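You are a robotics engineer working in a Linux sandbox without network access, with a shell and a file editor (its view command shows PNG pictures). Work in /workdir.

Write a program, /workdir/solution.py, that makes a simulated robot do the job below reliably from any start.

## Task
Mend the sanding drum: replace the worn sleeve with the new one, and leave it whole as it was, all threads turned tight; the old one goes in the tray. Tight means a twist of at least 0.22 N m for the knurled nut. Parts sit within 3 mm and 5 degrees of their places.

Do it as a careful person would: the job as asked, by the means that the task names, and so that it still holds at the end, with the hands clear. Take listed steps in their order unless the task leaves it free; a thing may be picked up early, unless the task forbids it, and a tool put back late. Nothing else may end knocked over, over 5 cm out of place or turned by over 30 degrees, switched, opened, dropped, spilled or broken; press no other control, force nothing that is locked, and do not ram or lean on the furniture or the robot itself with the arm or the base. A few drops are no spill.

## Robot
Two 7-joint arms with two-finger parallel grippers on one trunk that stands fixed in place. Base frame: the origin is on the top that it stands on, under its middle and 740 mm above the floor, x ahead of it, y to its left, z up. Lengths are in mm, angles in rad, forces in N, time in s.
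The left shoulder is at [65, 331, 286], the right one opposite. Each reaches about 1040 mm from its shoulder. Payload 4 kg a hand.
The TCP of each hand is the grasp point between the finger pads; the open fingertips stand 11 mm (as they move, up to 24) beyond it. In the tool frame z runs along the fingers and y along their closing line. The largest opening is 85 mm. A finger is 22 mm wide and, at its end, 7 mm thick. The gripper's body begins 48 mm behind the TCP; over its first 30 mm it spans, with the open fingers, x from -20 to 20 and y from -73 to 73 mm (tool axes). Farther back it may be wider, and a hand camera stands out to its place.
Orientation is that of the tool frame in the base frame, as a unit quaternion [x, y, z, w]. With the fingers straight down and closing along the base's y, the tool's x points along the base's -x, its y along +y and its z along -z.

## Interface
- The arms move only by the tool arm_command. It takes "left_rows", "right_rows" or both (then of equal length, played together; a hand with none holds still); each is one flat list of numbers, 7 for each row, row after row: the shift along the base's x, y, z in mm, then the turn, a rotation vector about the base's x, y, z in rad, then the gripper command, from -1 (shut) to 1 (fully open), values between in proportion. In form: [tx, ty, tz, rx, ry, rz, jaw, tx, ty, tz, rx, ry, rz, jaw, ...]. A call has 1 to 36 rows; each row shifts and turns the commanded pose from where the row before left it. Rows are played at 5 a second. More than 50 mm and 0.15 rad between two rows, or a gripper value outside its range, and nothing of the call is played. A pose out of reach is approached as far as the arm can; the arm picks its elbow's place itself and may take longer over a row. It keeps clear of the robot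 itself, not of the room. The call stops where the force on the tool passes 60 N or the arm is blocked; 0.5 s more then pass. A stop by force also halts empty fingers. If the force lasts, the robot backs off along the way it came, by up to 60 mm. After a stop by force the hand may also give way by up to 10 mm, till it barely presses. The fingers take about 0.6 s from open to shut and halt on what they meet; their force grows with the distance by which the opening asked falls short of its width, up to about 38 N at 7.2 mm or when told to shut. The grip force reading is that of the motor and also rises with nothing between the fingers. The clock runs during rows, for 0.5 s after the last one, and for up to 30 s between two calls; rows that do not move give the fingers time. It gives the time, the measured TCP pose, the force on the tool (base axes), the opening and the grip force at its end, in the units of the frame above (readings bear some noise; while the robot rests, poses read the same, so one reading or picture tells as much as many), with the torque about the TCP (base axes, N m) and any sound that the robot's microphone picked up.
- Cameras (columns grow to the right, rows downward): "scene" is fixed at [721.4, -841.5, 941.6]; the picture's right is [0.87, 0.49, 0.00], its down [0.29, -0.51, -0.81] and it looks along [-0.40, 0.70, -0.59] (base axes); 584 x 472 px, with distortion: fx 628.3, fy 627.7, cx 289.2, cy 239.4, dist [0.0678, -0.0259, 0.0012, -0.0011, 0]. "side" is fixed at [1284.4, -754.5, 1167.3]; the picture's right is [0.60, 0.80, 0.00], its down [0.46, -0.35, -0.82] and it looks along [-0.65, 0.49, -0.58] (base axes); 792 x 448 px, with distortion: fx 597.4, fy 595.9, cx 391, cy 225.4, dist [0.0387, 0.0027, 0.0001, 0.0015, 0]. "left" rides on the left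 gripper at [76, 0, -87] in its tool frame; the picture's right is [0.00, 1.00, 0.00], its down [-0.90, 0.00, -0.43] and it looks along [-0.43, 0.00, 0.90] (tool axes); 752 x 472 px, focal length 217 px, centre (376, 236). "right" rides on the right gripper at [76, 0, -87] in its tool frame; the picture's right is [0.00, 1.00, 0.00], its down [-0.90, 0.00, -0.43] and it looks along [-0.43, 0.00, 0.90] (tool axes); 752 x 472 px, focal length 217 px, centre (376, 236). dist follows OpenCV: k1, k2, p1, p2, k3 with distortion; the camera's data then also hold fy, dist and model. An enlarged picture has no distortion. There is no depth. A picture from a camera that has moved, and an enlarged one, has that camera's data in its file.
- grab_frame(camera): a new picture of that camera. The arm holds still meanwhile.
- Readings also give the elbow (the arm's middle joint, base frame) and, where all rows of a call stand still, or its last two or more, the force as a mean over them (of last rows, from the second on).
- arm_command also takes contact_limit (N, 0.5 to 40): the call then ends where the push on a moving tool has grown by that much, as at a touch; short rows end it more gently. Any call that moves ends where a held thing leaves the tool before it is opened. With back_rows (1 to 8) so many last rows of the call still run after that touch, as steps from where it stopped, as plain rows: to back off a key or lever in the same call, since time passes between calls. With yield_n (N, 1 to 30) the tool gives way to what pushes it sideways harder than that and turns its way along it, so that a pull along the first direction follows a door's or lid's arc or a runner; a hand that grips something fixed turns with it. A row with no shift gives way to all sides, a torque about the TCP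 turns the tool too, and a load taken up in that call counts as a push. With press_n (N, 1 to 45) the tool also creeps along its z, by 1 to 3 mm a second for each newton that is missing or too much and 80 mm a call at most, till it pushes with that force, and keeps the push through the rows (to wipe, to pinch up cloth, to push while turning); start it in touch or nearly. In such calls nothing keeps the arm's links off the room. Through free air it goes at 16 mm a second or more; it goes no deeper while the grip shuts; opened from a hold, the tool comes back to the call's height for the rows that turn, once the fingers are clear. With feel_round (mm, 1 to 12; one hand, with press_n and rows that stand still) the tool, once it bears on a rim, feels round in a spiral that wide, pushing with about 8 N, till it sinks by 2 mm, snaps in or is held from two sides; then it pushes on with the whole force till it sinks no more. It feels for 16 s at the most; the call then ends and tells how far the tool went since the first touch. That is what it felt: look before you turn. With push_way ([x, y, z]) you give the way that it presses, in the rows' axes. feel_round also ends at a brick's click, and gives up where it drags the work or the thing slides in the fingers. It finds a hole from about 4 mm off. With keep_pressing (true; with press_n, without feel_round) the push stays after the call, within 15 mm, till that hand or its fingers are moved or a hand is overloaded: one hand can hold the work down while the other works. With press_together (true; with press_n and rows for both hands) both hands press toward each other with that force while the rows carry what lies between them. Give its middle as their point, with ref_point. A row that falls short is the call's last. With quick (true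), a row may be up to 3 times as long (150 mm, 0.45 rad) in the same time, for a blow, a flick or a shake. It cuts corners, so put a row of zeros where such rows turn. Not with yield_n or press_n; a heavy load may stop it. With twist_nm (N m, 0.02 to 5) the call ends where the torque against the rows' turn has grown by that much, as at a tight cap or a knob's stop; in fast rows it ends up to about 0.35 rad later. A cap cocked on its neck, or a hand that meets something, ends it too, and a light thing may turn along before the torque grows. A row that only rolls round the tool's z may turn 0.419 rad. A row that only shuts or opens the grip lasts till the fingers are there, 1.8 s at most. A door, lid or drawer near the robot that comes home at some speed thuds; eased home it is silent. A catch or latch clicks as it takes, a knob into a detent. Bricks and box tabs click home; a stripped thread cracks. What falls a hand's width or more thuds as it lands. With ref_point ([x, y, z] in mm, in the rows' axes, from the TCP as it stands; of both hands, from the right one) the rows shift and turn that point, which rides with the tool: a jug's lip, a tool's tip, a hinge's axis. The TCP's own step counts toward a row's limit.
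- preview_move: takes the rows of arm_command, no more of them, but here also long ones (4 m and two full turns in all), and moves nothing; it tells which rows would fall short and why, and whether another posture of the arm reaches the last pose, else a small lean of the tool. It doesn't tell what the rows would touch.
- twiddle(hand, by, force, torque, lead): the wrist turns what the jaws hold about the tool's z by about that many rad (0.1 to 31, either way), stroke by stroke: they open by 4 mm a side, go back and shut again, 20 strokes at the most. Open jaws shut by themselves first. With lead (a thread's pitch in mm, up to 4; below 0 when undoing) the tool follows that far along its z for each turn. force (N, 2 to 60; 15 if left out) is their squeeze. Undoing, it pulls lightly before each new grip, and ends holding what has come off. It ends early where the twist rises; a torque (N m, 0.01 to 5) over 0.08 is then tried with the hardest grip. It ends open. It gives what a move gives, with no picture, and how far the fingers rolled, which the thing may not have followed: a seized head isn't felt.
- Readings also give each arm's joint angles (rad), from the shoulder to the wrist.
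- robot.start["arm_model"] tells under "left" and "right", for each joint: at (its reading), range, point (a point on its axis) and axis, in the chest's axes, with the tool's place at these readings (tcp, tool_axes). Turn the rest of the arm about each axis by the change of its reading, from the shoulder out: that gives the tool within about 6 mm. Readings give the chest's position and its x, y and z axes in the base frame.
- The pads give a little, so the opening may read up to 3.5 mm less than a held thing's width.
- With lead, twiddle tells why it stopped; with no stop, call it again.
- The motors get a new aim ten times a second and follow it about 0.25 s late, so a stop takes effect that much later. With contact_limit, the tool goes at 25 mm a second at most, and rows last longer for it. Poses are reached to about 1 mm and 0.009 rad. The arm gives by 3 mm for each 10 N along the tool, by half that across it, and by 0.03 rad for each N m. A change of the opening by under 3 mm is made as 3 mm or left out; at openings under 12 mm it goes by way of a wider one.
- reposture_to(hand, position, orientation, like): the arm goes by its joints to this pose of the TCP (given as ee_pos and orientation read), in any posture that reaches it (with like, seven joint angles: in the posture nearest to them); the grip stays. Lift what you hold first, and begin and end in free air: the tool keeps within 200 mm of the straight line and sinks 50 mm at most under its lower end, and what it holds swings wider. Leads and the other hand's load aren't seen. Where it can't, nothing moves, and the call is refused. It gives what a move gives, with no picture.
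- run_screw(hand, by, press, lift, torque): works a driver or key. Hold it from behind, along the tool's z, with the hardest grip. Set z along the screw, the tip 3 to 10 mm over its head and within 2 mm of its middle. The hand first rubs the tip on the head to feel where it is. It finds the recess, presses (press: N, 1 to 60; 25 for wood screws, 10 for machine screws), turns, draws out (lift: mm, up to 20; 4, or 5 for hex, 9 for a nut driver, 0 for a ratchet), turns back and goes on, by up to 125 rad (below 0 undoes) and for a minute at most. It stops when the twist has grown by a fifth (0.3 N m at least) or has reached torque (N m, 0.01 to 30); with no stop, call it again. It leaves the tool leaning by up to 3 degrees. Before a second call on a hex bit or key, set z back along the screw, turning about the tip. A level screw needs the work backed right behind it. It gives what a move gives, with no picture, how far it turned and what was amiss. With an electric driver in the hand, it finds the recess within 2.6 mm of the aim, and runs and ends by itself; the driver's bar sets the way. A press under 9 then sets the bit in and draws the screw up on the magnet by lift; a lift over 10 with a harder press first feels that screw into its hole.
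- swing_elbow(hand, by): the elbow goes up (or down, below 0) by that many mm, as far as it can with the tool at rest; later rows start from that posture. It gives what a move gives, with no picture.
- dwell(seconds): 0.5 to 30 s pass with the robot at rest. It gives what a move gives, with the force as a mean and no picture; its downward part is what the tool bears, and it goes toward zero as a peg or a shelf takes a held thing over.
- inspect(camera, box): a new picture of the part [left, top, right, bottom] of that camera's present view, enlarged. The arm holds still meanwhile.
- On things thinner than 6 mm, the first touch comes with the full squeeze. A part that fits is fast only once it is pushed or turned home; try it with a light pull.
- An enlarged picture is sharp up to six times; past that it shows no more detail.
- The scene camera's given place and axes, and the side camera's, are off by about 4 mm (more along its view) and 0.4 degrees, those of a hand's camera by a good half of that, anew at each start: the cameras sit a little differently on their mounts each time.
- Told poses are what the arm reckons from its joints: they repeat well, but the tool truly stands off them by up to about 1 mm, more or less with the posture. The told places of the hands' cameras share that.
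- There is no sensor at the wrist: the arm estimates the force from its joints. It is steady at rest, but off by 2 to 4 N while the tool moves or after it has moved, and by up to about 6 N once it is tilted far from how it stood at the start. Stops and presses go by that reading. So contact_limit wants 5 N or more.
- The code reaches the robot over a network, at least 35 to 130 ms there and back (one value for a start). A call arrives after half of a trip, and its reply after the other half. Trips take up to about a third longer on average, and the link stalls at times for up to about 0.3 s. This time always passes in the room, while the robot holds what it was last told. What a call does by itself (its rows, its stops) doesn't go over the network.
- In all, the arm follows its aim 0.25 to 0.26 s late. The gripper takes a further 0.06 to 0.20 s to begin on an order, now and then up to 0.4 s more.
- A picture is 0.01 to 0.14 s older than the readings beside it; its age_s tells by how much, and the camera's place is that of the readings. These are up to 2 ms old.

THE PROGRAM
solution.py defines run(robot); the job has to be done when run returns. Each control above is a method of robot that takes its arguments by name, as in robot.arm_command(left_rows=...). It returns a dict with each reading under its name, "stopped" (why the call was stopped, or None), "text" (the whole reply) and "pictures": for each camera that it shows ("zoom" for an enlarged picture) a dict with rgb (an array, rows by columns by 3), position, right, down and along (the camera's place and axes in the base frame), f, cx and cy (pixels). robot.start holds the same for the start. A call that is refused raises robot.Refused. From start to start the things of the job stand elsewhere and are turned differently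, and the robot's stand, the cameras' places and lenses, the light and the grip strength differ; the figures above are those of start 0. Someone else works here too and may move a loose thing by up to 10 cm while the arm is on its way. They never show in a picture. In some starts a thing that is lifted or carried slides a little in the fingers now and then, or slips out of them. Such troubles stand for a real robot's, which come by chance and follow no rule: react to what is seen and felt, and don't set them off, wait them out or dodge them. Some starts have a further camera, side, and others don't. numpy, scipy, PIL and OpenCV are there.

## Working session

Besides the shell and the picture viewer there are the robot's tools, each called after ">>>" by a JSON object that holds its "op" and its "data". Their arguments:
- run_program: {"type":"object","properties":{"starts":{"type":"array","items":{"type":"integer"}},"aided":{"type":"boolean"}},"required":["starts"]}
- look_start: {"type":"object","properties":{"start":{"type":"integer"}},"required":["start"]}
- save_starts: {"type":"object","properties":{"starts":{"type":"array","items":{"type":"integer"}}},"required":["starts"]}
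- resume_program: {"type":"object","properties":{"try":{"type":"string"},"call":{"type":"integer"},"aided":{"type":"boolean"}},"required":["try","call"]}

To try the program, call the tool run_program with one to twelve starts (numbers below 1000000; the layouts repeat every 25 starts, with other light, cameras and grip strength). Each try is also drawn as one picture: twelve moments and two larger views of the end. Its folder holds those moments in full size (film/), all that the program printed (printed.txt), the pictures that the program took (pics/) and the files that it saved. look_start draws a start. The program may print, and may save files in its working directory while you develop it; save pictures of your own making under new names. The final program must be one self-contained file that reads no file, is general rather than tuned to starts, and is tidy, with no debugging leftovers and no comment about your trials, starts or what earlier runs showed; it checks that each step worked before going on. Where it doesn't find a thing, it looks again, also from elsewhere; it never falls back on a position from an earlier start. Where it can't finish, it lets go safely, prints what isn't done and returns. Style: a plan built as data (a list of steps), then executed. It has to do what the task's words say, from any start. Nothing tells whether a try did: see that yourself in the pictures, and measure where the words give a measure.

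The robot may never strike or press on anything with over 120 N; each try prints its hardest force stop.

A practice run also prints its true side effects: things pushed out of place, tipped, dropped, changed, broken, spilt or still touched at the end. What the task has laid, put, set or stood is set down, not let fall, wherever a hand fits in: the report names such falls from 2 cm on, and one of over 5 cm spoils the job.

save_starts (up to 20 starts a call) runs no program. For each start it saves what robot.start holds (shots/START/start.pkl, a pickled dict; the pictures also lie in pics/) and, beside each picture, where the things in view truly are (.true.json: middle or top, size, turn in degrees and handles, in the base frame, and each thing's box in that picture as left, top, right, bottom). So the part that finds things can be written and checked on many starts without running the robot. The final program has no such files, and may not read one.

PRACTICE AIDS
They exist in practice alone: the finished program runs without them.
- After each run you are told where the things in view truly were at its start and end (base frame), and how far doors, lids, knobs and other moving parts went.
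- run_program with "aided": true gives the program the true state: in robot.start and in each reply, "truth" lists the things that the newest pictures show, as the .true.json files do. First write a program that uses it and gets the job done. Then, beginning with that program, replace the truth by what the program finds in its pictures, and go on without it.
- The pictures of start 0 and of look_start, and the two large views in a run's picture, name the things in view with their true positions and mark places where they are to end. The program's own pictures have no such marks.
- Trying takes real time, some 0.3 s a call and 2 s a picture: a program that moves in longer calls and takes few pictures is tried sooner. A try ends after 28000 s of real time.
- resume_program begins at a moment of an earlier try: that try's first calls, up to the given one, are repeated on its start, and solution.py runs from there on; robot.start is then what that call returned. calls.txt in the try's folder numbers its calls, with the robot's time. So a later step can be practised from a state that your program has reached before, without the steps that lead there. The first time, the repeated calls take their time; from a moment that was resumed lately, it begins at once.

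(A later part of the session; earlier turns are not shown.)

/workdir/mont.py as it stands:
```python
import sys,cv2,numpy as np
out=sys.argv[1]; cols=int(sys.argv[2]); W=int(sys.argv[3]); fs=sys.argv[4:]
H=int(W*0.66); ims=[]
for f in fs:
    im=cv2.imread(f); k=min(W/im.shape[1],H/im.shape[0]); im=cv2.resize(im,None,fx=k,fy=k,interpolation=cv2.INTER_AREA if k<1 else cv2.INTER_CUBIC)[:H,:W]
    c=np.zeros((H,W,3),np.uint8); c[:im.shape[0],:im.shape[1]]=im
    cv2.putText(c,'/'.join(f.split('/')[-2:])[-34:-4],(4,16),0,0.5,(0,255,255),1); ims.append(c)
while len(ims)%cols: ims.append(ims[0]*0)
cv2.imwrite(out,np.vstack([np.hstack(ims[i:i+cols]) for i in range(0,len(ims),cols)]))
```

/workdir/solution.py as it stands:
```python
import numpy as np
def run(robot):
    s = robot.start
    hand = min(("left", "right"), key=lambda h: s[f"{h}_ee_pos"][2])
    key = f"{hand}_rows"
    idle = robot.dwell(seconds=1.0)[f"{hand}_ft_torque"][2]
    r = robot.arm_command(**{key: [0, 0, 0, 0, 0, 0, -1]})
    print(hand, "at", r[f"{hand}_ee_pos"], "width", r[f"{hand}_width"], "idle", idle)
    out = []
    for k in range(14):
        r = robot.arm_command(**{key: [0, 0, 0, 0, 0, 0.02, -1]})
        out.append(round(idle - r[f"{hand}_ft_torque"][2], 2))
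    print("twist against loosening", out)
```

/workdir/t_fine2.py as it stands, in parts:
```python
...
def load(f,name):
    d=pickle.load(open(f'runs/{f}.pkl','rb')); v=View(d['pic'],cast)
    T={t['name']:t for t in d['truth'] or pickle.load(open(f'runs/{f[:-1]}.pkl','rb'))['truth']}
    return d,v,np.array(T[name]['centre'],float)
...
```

>>> {"op": "resume_program", "data": {"try": "051_start1013", "call": 307}}

```text
start 1013: the program ran to its end; ended at 572 s after 16 calls; force stops 0; side effects: drum nut is still touched; picture: runs/054_start1013/film.png
truly, at the start (base frame, mm): new sleeve middle [93.0, 91.0, 37.0], turned 18.0 degrees; guide ring middle [49.0, 191.0, 139.0], turned -135.0 degrees; knurled nut middle [49.0, 191.0, 153.0], turned -135.0 degrees; worn sleeve middle [49.0, 191.0, 95.0], turned -135.0 degrees; tray top [247.0, 375.0, 4.0], turned -135.0 degrees; leaflet middle [328.0, 43.0, 133.0], turned -135.0 degrees; tray middle [247.0, 375.0, 20.0], turned -135.0 degrees
truly, at the end (base frame, mm): new sleeve middle [50.0, 191.0, 95.0], turned -36.0 degrees; guide ring middle [50.0, 191.0, 139.0], turned 1.0 degrees; knurled nut middle [49.0, 191.0, 153.0], turned 55.0 degrees; worn sleeve middle [248.0, 373.0, 41.0], turned -75.0 degrees; tray top [247.0, 375.0, 4.0], turned -135.0 degrees; tray middle [247.0, 375.0, 20.0], turned -135.0 degrees; leaflet middle [328.0, 43.0, 133.0], turned -135.0 degrees
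right at [50.0, 189.6, 171.4] width 35.6 idle 0.03
twist against loosening [0.39, 0.47, 0.49, 0.39, 0.47, 0.36, 0.42, 0.31, 0.44, 0.23, 0.14, 0.17, 0.01, 0.08]
```

```bash
cd /workdir && cp solution_final.py solution.py && md5sum solution.py runs/051_start1023/solution.py && grep -n -i -E "open\(|imwrite|pickle|truth|debug|todo|start [0-9]" solution.py; awk 'length>110' solution.py | wc -l
```

```text
4831bd22df66b5df794a6fe3acb6110f  solution.py
4831bd22df66b5df794a6fe3acb6110f  runs/051_start1023/solution.py
805:    def is_open(self, point):
1092:            return (self.bench.is_open(pose.centre) and flat_distance(pose.centre, self.drum) > 35
0
```

>>> {"op": "run_program", "data": {"starts": [1024,20503,31013,47710,58214,60920,73323,84405,91111,205517,377701,640019]}}

```text
start 1024: the program ran to its end; ended at 431 s after 244 calls; force stops 0; side effects: none; picture: runs/055_start1024/film.png
truly, at the start (base frame, mm): new sleeve middle [172.0, 251.0, 37.0], turned 82.0 degrees; guide ring middle [100.0, 130.0, 139.0], turned 90.0 degrees; knurled nut middle [100.0, 130.0, 153.0], turned 90.0 degrees; worn sleeve middle [100.0, 130.0, 95.0], turned 90.0 degrees; tray top [90.0, -140.0, 4.0], turned 90.0 degrees
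truly, at the end (base frame, mm): new sleeve middle [100.0, 129.0, 95.0], turned 81.0 degrees; guide ring middle [100.0, 130.0, 139.0], turned 99.0 degrees; knurled nut middle [100.0, 130.0, 153.0], turned -101.0 degrees; worn sleeve middle [87.0, -142.0, 41.0], turned 135.0 degrees; tray top [90.0, -140.0, 4.0], turned 90.0 degrees; tray middle [90.0, -140.0, 20.0], turned 90.0 degrees
Done: find the drum, the new sleeve and the tray.
Done: measure the drum.
Done: undo the nut.
Done: set the nut aside.
Done: set the ring aside.
Done: put the worn sleeve in the tray.
Done: see that the core has stayed on the shaft.
Done: fit the new sleeve.
Done: put the ring back.
Done: put the nut back.
Done: tighten the nut.
Done: check the tray and clear the hand away.

start 20503: the program ran to its end; ended at 460 s after 257 calls; force stops 0; side effects: none; picture: runs/055_start20503/film.png
truly, at the start (base frame, mm): new sleeve middle [194.0, -428.0, 37.0], turned -174.0 degrees; guide ring middle [100.0, -130.0, 139.0], turned -90.0 degrees; knurled nut middle [100.0, -130.0, 153.0], turned -90.0 degrees; worn sleeve middle [100.0, -130.0, 95.0], turned -90.0 degrees; tray top [110.0, 140.0, 4.0], turned -90.0 degrees; leaflet middle [350.0, -245.0, 133.0], turned -87.0 degrees
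truly, at the end (base frame, mm): new sleeve middle [100.0, -130.0, 95.0], turned 110.0 degrees; guide ring middle [100.0, -130.0, 139.0], turned 35.0 degrees; knurled nut middle [100.0, -130.0, 153.0], turned 12.0 degrees; worn sleeve middle [106.0, 140.0, 41.0], turned -120.0 degrees; tray top [110.0, 140.0, 4.0], turned -90.0 degrees; tray middle [110.0, 140.0, 20.0], turned -90.0 degrees; leaflet middle [350.0, -245.0, 133.0], turned -87.0 degrees
Done: find the drum, the new sleeve and the tray.
Done: measure the drum.
Done: undo the nut.
Done: set the nut aside.
Done: set the ring aside.
Done: put the worn sleeve in the tray.
Done: see that the core has stayed on the shaft.
Done: fit the new sleeve.
Done: put the ring back.
Done: put the nut back.
Done: tighten the nut.
Done: check the tray and clear the hand away.

start 31013: the program ran to its end; ended at 532 s after 289 calls; force stops 0; side effects: none; picture: runs/055_start31013/film.png
truly, at the start (base frame, mm): new sleeve middle [93.0, 91.0, 37.0], turned 18.0 degrees; guide ring middle [49.0, 191.0, 139.0], turned -135.0 degrees; knurled nut middle [49.0, 191.0, 153.0], turned -135.0 degrees; worn sleeve middle [49.0, 191.0, 95.0], turned -135.0 degrees; tray top [247.0, 375.0, 4.0], turned -135.0 degrees; leaflet middle [328.0, 43.0, 133.0], turned -135.0 degrees; tray middle [247.0, 375.0, 20.0], turned -135.0 degrees
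truly, at the end (base frame, mm): new sleeve middle [49.0, 191.0, 95.0], turned -42.0 degrees; guide ring middle [50.0, 191.0, 139.0], turned -140.0 degrees; knurled nut middle [49.0, 191.0, 153.0], turned -173.0 degrees; worn sleeve middle [246.0, 376.0, 41.0], turned -75.0 degrees; tray top [247.0, 375.0, 4.0], turned -135.0 degrees; leaflet middle [328.0, 43.0, 133.0], turned -135.0 degrees; tray middle [247.0, 375.0, 20.0], turned -135.0 degrees
Done: find the drum, the new sleeve and the tray.
Done: measure the drum.
Done: undo the nut.
Done: set the nut aside.
Done: set the ring aside.
Done: put the worn sleeve in the tray.
Done: see that the core has stayed on the shaft.
Done: fit the new sleeve.
Done: put the ring back.
Done: put the nut back.
Done: tighten the nut.
Done: check the tray and clear the hand away.

start 47710: the program ran to its end; ended at 469 s after 287 calls; force stops 0; side effects: none; picture: runs/055_start47710/film.png
truly, at the start (base frame, mm): new sleeve middle [189.0, -306.0, 37.0], turned -60.0 degrees; guide ring middle [100.0, -130.0, 139.0], turned -90.0 degrees; knurled nut middle [100.0, -130.0, 153.0], turned -90.0 degrees; worn sleeve middle [100.0, -130.0, 95.0], turned -90.0 degrees; tray top [110.0, 140.0, 4.0], turned -90.0 degrees; leaflet middle [351.0, -248.0, 133.0], turned -92.0 degrees
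truly, at the end (base frame, mm): rubber core middle [100.0, -130.0, 96.0], turned -90.0 degrees; new sleeve middle [100.0, -130.0, 95.0], turned -121.0 degrees; guide ring middle [100.0, -130.0, 139.0], turned -86.0 degrees; knurled nut middle [100.0, -130.0, 153.0], turned -121.0 degrees; worn sleeve middle [112.0, 140.0, 41.0], turned -120.0 degrees; tray top [110.0, 140.0, 4.0], turned -90.0 degrees; tray middle [110.0, 140.0, 20.0], turned -90.0 degrees; leaflet middle [351.0, -248.0, 133.0], turned -92.0 degrees
Done: find the drum, the new sleeve and the tray.
Done: measure the drum.
Done: undo the nut.
Done: set the nut aside.
Done: set the ring aside.
Done: put the worn sleeve in the tray.
Done: see that the core has stayed on the shaft.
Done: fit the new sleeve.
Done: put the ring back.
Done: put the nut back.
Done: tighten the nut.
Done: check the tray and clear the hand away.

start 58214: the program ran to its end; ended at 454 s after 263 calls; force stops 0; side effects: none; picture: runs/055_start58214/film.png
truly, at the start (base frame, mm): new sleeve middle [194.0, -181.0, 37.0], turned -123.0 degrees; guide ring middle [100.0, -130.0, 139.0], turned -90.0 degrees; knurled nut middle [100.0, -130.0, 153.0], turned -90.0 degrees; worn sleeve middle [100.0, -130.0, 95.0], turned -90.0 degrees; tray top [110.0, 140.0, 4.0], turned -90.0 degrees; leaflet middle [443.0, -236.0, 133.0], turned -98.0 degrees
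truly, at the end (base frame, mm): new sleeve middle [100.0, -129.0, 95.0], turned -124.0 degrees; guide ring middle [100.0, -130.0, 139.0], turned -117.0 degrees; knurled nut middle [100.0, -130.0, 153.0], turned -92.0 degrees; worn sleeve middle [108.0, 138.0, 41.0], turned -120.0 degrees; tray middle [110.0, 140.0, 20.0], turned -90.0 degrees
Done: find the drum, the new sleeve and the tray.
Done: measure the drum.
Done: undo the nut.
Done: set the nut aside.
Done: set the ring aside.
Done: put the worn sleeve in the tray.
Done: see that the core has stayed on the shaft.
Done: fit the new sleeve.
Done: put the ring back.
Done: put the nut back.
Done: tighten the nut.
Done: check the tray and clear the hand away.

start 60920: the program ran to its end; ended at 444 s after 247 calls; force stops 0; side effects: none; picture: runs/055_start60920/film.png
truly, at the start (base frame, mm): new sleeve middle [192.0, -307.0, 37.0], turned -57.0 degrees; guide ring middle [100.0, -130.0, 139.0], turned -90.0 degrees; knurled nut middle [100.0, -130.0, 153.0], turned -90.0 degrees; worn sleeve middle [100.0, -130.0, 95.0], turned -90.0 degrees; tray top [110.0, 140.0, 4.0], turned -90.0 degrees; leaflet middle [429.0, -247.0, 133.0], turned -109.0 degrees
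truly, at the end (base frame, mm): new sleeve middle [100.0, -130.0, 95.0], turned -72.0 degrees; guide ring middle [100.0, -130.0, 139.0], turned -84.0 degrees; knurled nut middle [100.0, -130.0, 153.0], turned -96.0 degrees; worn sleeve middle [108.0, 137.0, 41.0], turned -120.0 degrees; tray top [110.0, 140.0, 4.0], turned -90.0 degrees; tray middle [110.0, 140.0, 20.0], turned -90.0 degrees
Done: find the drum, the new sleeve and the tray.
Done: measure the drum.
Done: undo the nut.
Done: set the nut aside.
Done: set the ring aside.
Done: put the worn sleeve in the tray.
Done: see that the core has stayed on the shaft.
Done: fit the new sleeve.
Done: put the ring back.
Done: put the nut back.
Done: tighten the nut.
Done: check the tray and clear the hand away.

start 73323: the program ran to its end; ended at 437 s after 249 calls; force stops 0; side effects: none; picture: runs/055_start73323/film.png
truly, at the start (base frame, mm): new sleeve middle [155.0, 30.0, 37.0], turned 105.0 degrees; guide ring middle [100.0, 130.0, 139.0], turned 90.0 degrees; knurled nut middle [100.0, 130.0, 153.0], turned 90.0 degrees; worn sleeve middle [100.0, 130.0, 95.0], turned 90.0 degrees; tray top [90.0, -140.0, 4.0], turned 90.0 degrees
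truly, at the end (base frame, mm): new sleeve middle [100.0, 129.0, 95.0], turned 135.0 degrees; guide ring middle [100.0, 130.0, 139.0], turned 88.0 degrees; knurled nut middle [100.0, 130.0, 153.0], turned 38.0 degrees; worn sleeve middle [90.0, -139.0, 41.0], turned 135.0 degrees; tray top [90.0, -140.0, 4.0], turned 90.0 degrees; tray middle [90.0, -140.0, 20.0], turned 90.0 degrees
Done: find the drum, the new sleeve and the tray.
Done: measure the drum.
Done: undo the nut.
Done: set the nut aside.
Done: set the ring aside.
Done: put the worn sleeve in the tray.
Done: see that the core has stayed on the shaft.
Done: fit the new sleeve.
Done: put the ring back.
Done: put the nut back.
Done: tighten the nut.
Done: check the tray and clear the hand away.

start 84405: the program ran to its end; ended at 464 s after 266 calls; force stops 0; side effects: none; picture: runs/055_start84405/film.png
truly, at the start (base frame, mm): new sleeve middle [17.0, 201.0, 37.0], turned 167.0 degrees; guide ring middle [100.0, 130.0, 139.0], turned 90.0 degrees; knurled nut middle [100.0, 130.0, 153.0], turned 90.0 degrees; worn sleeve middle [100.0, 130.0, 95.0], turned 90.0 degrees; tray top [90.0, -140.0, 4.0], turned 90.0 degrees
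truly, at the end (base frame, mm): new sleeve middle [100.0, 129.0, 95.0], turned -85.0 degrees; guide ring middle [100.0, 130.0, 139.0], turned 100.0 degrees; knurled nut middle [100.0, 130.0, 153.0], turned 131.0 degrees; worn sleeve middle [88.0, -136.0, 41.0], turned 135.0 degrees; tray top [90.0, -140.0, 4.0], turned 90.0 degrees; tray middle [90.0, -140.0, 20.0], turned 90.0 degrees
Done: find the drum, the new sleeve and the tray.
Done: measure the drum.
Done: undo the nut.
Done: set the nut aside.
Done: set the ring aside.
Done: put the worn sleeve in the tray.
Done: see that the core has stayed on the shaft.
Done: fit the new sleeve.
Done: put the ring back.
Done: put the nut back.
Done: tighten the nut.
Done: check the tray and clear the hand away.

start 91111: the program ran to its end; ended at 445 s after 250 calls; force stops 0; side effects: none; picture: runs/055_start91111/film.png
truly, at the start (base frame, mm): new sleeve middle [-2.0, 199.0, 37.0], turned -100.0 degrees; guide ring middle [150.0, 180.0, 139.0], turned 90.0 degrees; knurled nut middle [150.0, 180.0, 153.0], turned 90.0 degrees; worn sleeve middle [150.0, 180.0, 95.0], turned 90.0 degrees; tray top [140.0, -90.0, 4.0], turned 90.0 degrees; tray middle [140.0, -90.0, 20.0], turned 90.0 degrees
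truly, at the end (base frame, mm): new sleeve middle [150.0, 180.0, 95.0], turned -40.0 degrees; guide ring middle [151.0, 180.0, 139.0], turned 82.0 degrees; knurled nut middle [150.0, 180.0, 153.0], turned 143.0 degrees; worn sleeve middle [141.0, -89.0, 41.0], turned 60.0 degrees; tray top [140.0, -90.0, 4.0], turned 90.0 degrees; tray middle [140.0, -90.0, 20.0], turned 90.0 degrees; leaflet middle [-176.0, 47.0, 133.0], turned 89.0 degrees
Done: find the drum, the new sleeve and the tray.
Done: measure the drum.
Done: undo the nut.
Done: set the nut aside.
Done: set the ring aside.
Done: put the worn sleeve in the tray.
Done: see that the core has stayed on the shaft.
Done: fit the new sleeve.
Done: put the ring back.
Done: put the nut back.
Done: tighten the nut.
Done: check the tray and clear the hand away.

start 205517: the program ran to its end; ended at 436 s after 241 calls; force stops 0; side effects: none; picture: runs/055_start205517/film.png
truly, at the start (base frame, mm): new sleeve middle [42.0, 176.0, 37.0], turned 106.0 degrees; guide ring middle [150.0, 130.0, 139.0], turned 90.0 degrees; knurled nut middle [150.0, 130.0, 153.0], turned 90.0 degrees; worn sleeve middle [150.0, 130.0, 95.0], turned 90.0 degrees; tray top [140.0, -140.0, 4.0], turned 90.0 degrees; tray middle [140.0, -140.0, 20.0], turned 90.0 degrees
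truly, at the end (base frame, mm): new sleeve middle [150.0, 130.0, 95.0], turned 91.0 degrees; guide ring middle [150.0, 130.0, 139.0], turned 94.0 degrees; knurled nut middle [150.0, 130.0, 153.0], turned 159.0 degrees; worn sleeve middle [140.0, -142.0, 41.0], turned 120.0 degrees; tray top [140.0, -140.0, 4.0], turned 90.0 degrees; tray middle [140.0, -140.0, 20.0], turned 90.0 degrees
Done: find the drum, the new sleeve and the tray.
Done: measure the drum.
Done: undo the nut.
Done: set the nut aside.
Done: set the ring aside.
Done: put the worn sleeve in the tray.
Done: see that the core has stayed on the shaft.
Done: fit the new sleeve.
Done: put the ring back.
Done: put the nut back.
Done: tighten the nut.
Done: check the tray and clear the hand away.

start 377701: the program ran to its end; ended at 456 s after 261 calls; force stops 0; side effects: none; picture: runs/055_start377701/film.png
truly, at the start (base frame, mm): new sleeve middle [225.0, 420.0, 37.0], turned -23.0 degrees; guide ring middle [150.0, 180.0, 139.0], turned 90.0 degrees; knurled nut middle [150.0, 180.0, 153.0], turned 90.0 degrees; worn sleeve middle [150.0, 180.0, 95.0], turned 90.0 degrees; tray top [140.0, -90.0, 4.0], turned 90.0 degrees; tray middle [140.0, -90.0, 20.0], turned 90.0 degrees
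truly, at the end (base frame, mm): new sleeve middle [151.0, 180.0, 95.0], turned 56.0 degrees; guide ring middle [150.0, 180.0, 139.0], turned 101.0 degrees; knurled nut middle [150.0, 180.0, 153.0], turned 19.0 degrees; worn sleeve middle [139.0, -91.0, 41.0], turned 120.0 degrees; tray top [140.0, -90.0, 4.0], turned 90.0 degrees; tray middle [140.0, -90.0, 20.0], turned 90.0 degrees
Done: find the drum, the new sleeve and the tray.
Done: measure the drum.
Done: undo the nut.
Done: set the nut aside.
Done: set the ring aside.
Done: put the worn sleeve in the tray.
Done: see that the core has stayed on the shaft.
Done: fit the new sleeve.
Done: put the ring back.
Done: put the nut back.
Done: tighten the nut.
Done: check the tray and clear the hand away.

start 640019: the program ran to its end; ended at 423 s after 259 calls; force stops 0; side effects: none; picture: runs/055_start640019/film.png
truly, at the start (base frame, mm): new sleeve middle [254.0, 352.0, 37.0], turned -21.0 degrees; guide ring middle [150.0, 180.0, 139.0], turned 90.0 degrees; knurled nut middle [150.0, 180.0, 153.0], turned 90.0 degrees; worn sleeve middle [150.0, 180.0, 95.0], turned 90.0 degrees; tray top [140.0, -90.0, 4.0], turned 90.0 degrees; tray middle [140.0, -90.0, 20.0], turned 90.0 degrees
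truly, at the end (base frame, mm): new sleeve middle [150.0, 180.0, 95.0], turned -51.0 degrees; guide ring middle [150.0, 180.0, 139.0], turned 82.0 degrees; knurled nut middle [150.0, 180.0, 153.0], turned 16.0 degrees; worn sleeve middle [137.0, -86.0, 41.0], turned 60.0 degrees; tray top [140.0, -90.0, 4.0], turned 90.0 degrees; tray middle [140.0, -90.0, 20.0], turned 90.0 degrees
Done: find the drum, the new sleeve and the tray.
Done: measure the drum.
Done: undo the nut.
Done: set the nut aside.
Done: set the ring aside.
Done: put the worn sleeve in the tray.
Done: see that the core has stayed on the shaft.
Done: fit the new sleeve.
Done: put the ring back.
Done: put the nut back.
Done: tighten the nut.
Done: check the tray and clear the hand away.
```

```bash
cd /workdir && files=""; for d in runs/055_start*; do f=$(ls $d/pics/*zoom*.png | tail -n 1); files="$files $f"; done; python mont.py /workdir/final_nuts2.png 6 250 $files; python - <<'EOF'
import cv2, json, glob, numpy as np
outs=[]
for r in ("055_start47710","050_start1010"):
    f=sorted(glob.glob(f"runs/{r}/pics/*_left.png"))[-1]
    im=cv2.imread(f); c=json.load(open(f[:-4]+".json"))
    p=np.array([100,-130,110.])-np.array(c["position"])
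    x=c["cx"]+c["f"]*(p@c["right"])/(p@c["along"]); y=c["cy"]+c["f"]*(p@c["down"])/(p@c["along"])
    crop=cv2.getRectSubPix(im,(130,130),(float(x),float(y)))
    outs.append(cv2.resize(crop,None,fx=4,fy=4,interpolation=cv2.INTER_CUBIC))
cv2.imwrite("core_check.png",np.hstack(outs))
EOF
grep -c "Setback" runs/05[015]_start*/printed.txt | grep -v ":0"; md5sum solution.py runs/055_start640019/solution.py
```

```text
runs/050_start1001/printed.txt:1
runs/050_start1003/printed.txt:1
runs/050_start1005/printed.txt:1
runs/050_start1010/printed.txt:1
runs/050_start1011/printed.txt:1
runs/051_start1013/printed.txt:1
runs/051_start1015/printed.txt:2
4831bd22df66b5df794a6fe3acb6110f  solution.py
4831bd22df66b5df794a6fe3acb6110f  runs/055_start640019/solution.py
```

View /workdir/runs/055_start47710/film.png

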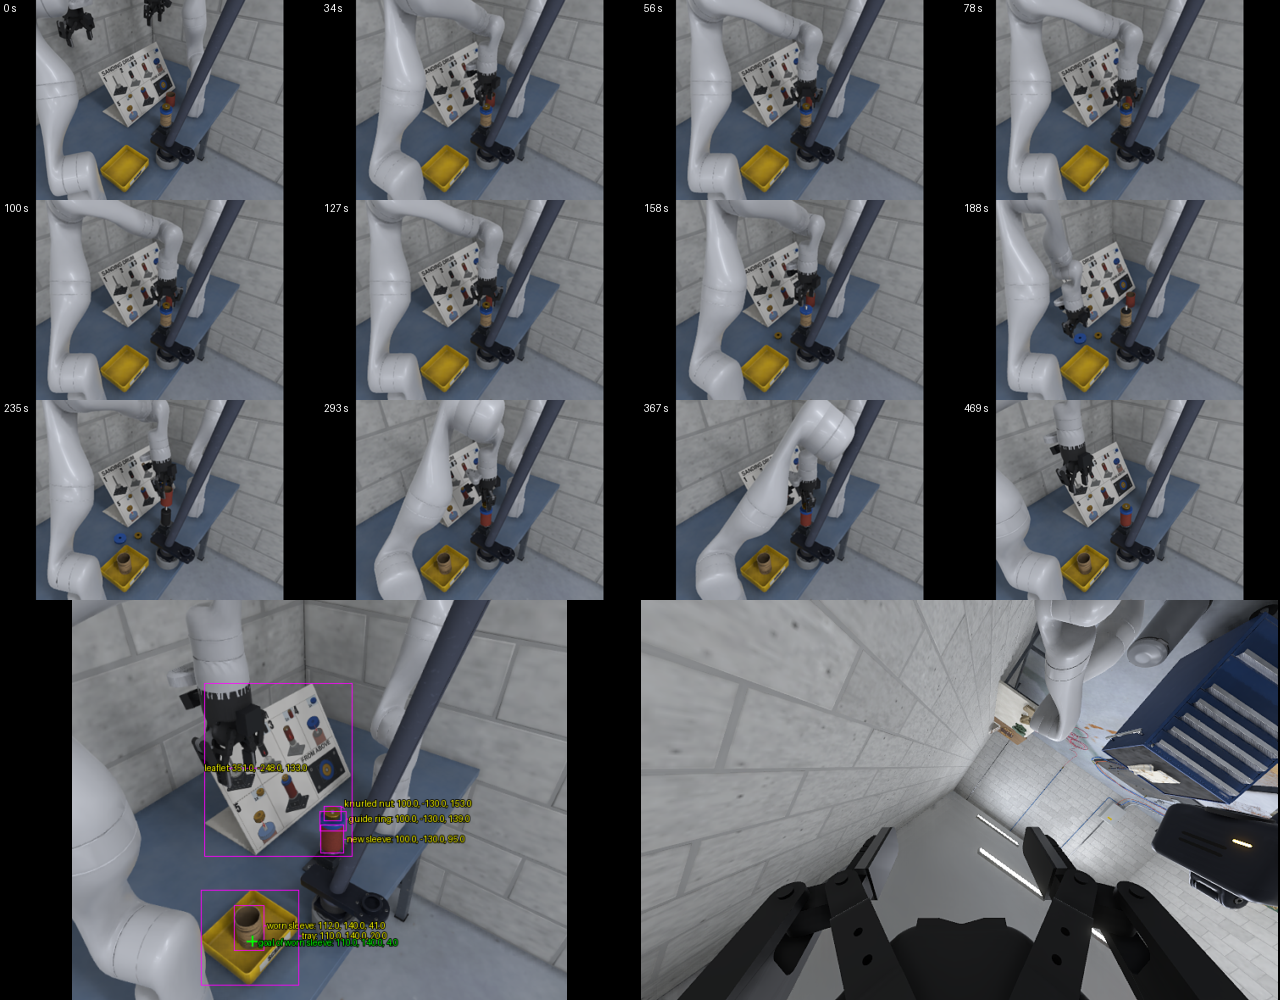

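View /workdir/core_check.png

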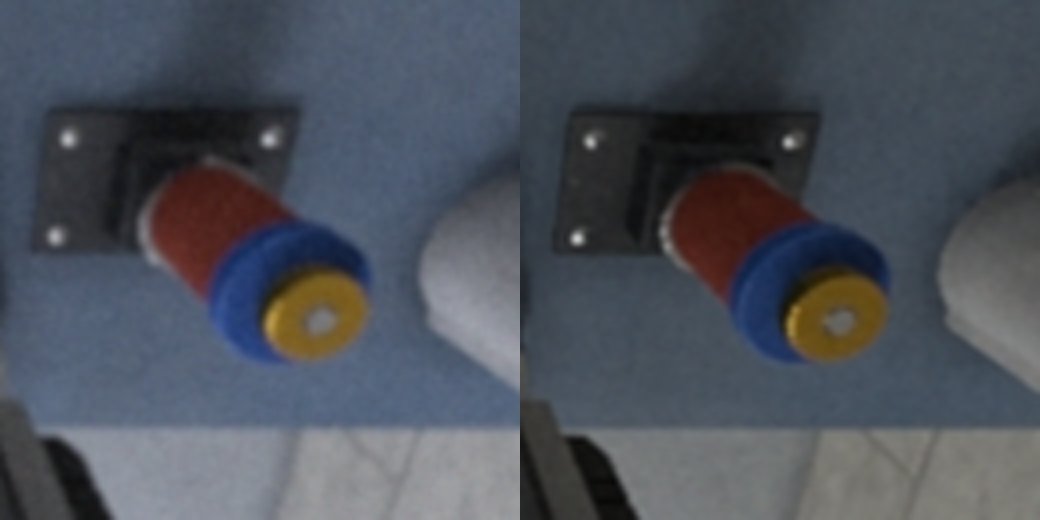

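View /workdir/final_nuts2.png

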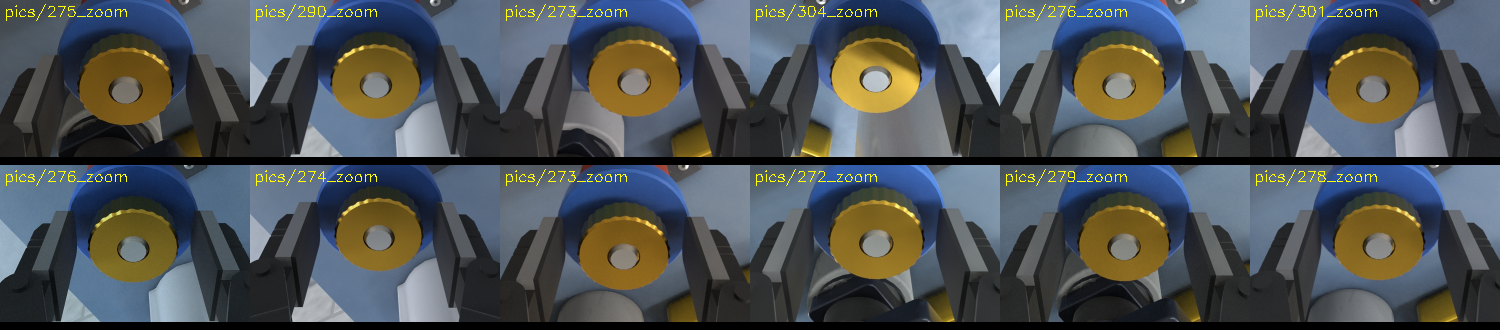

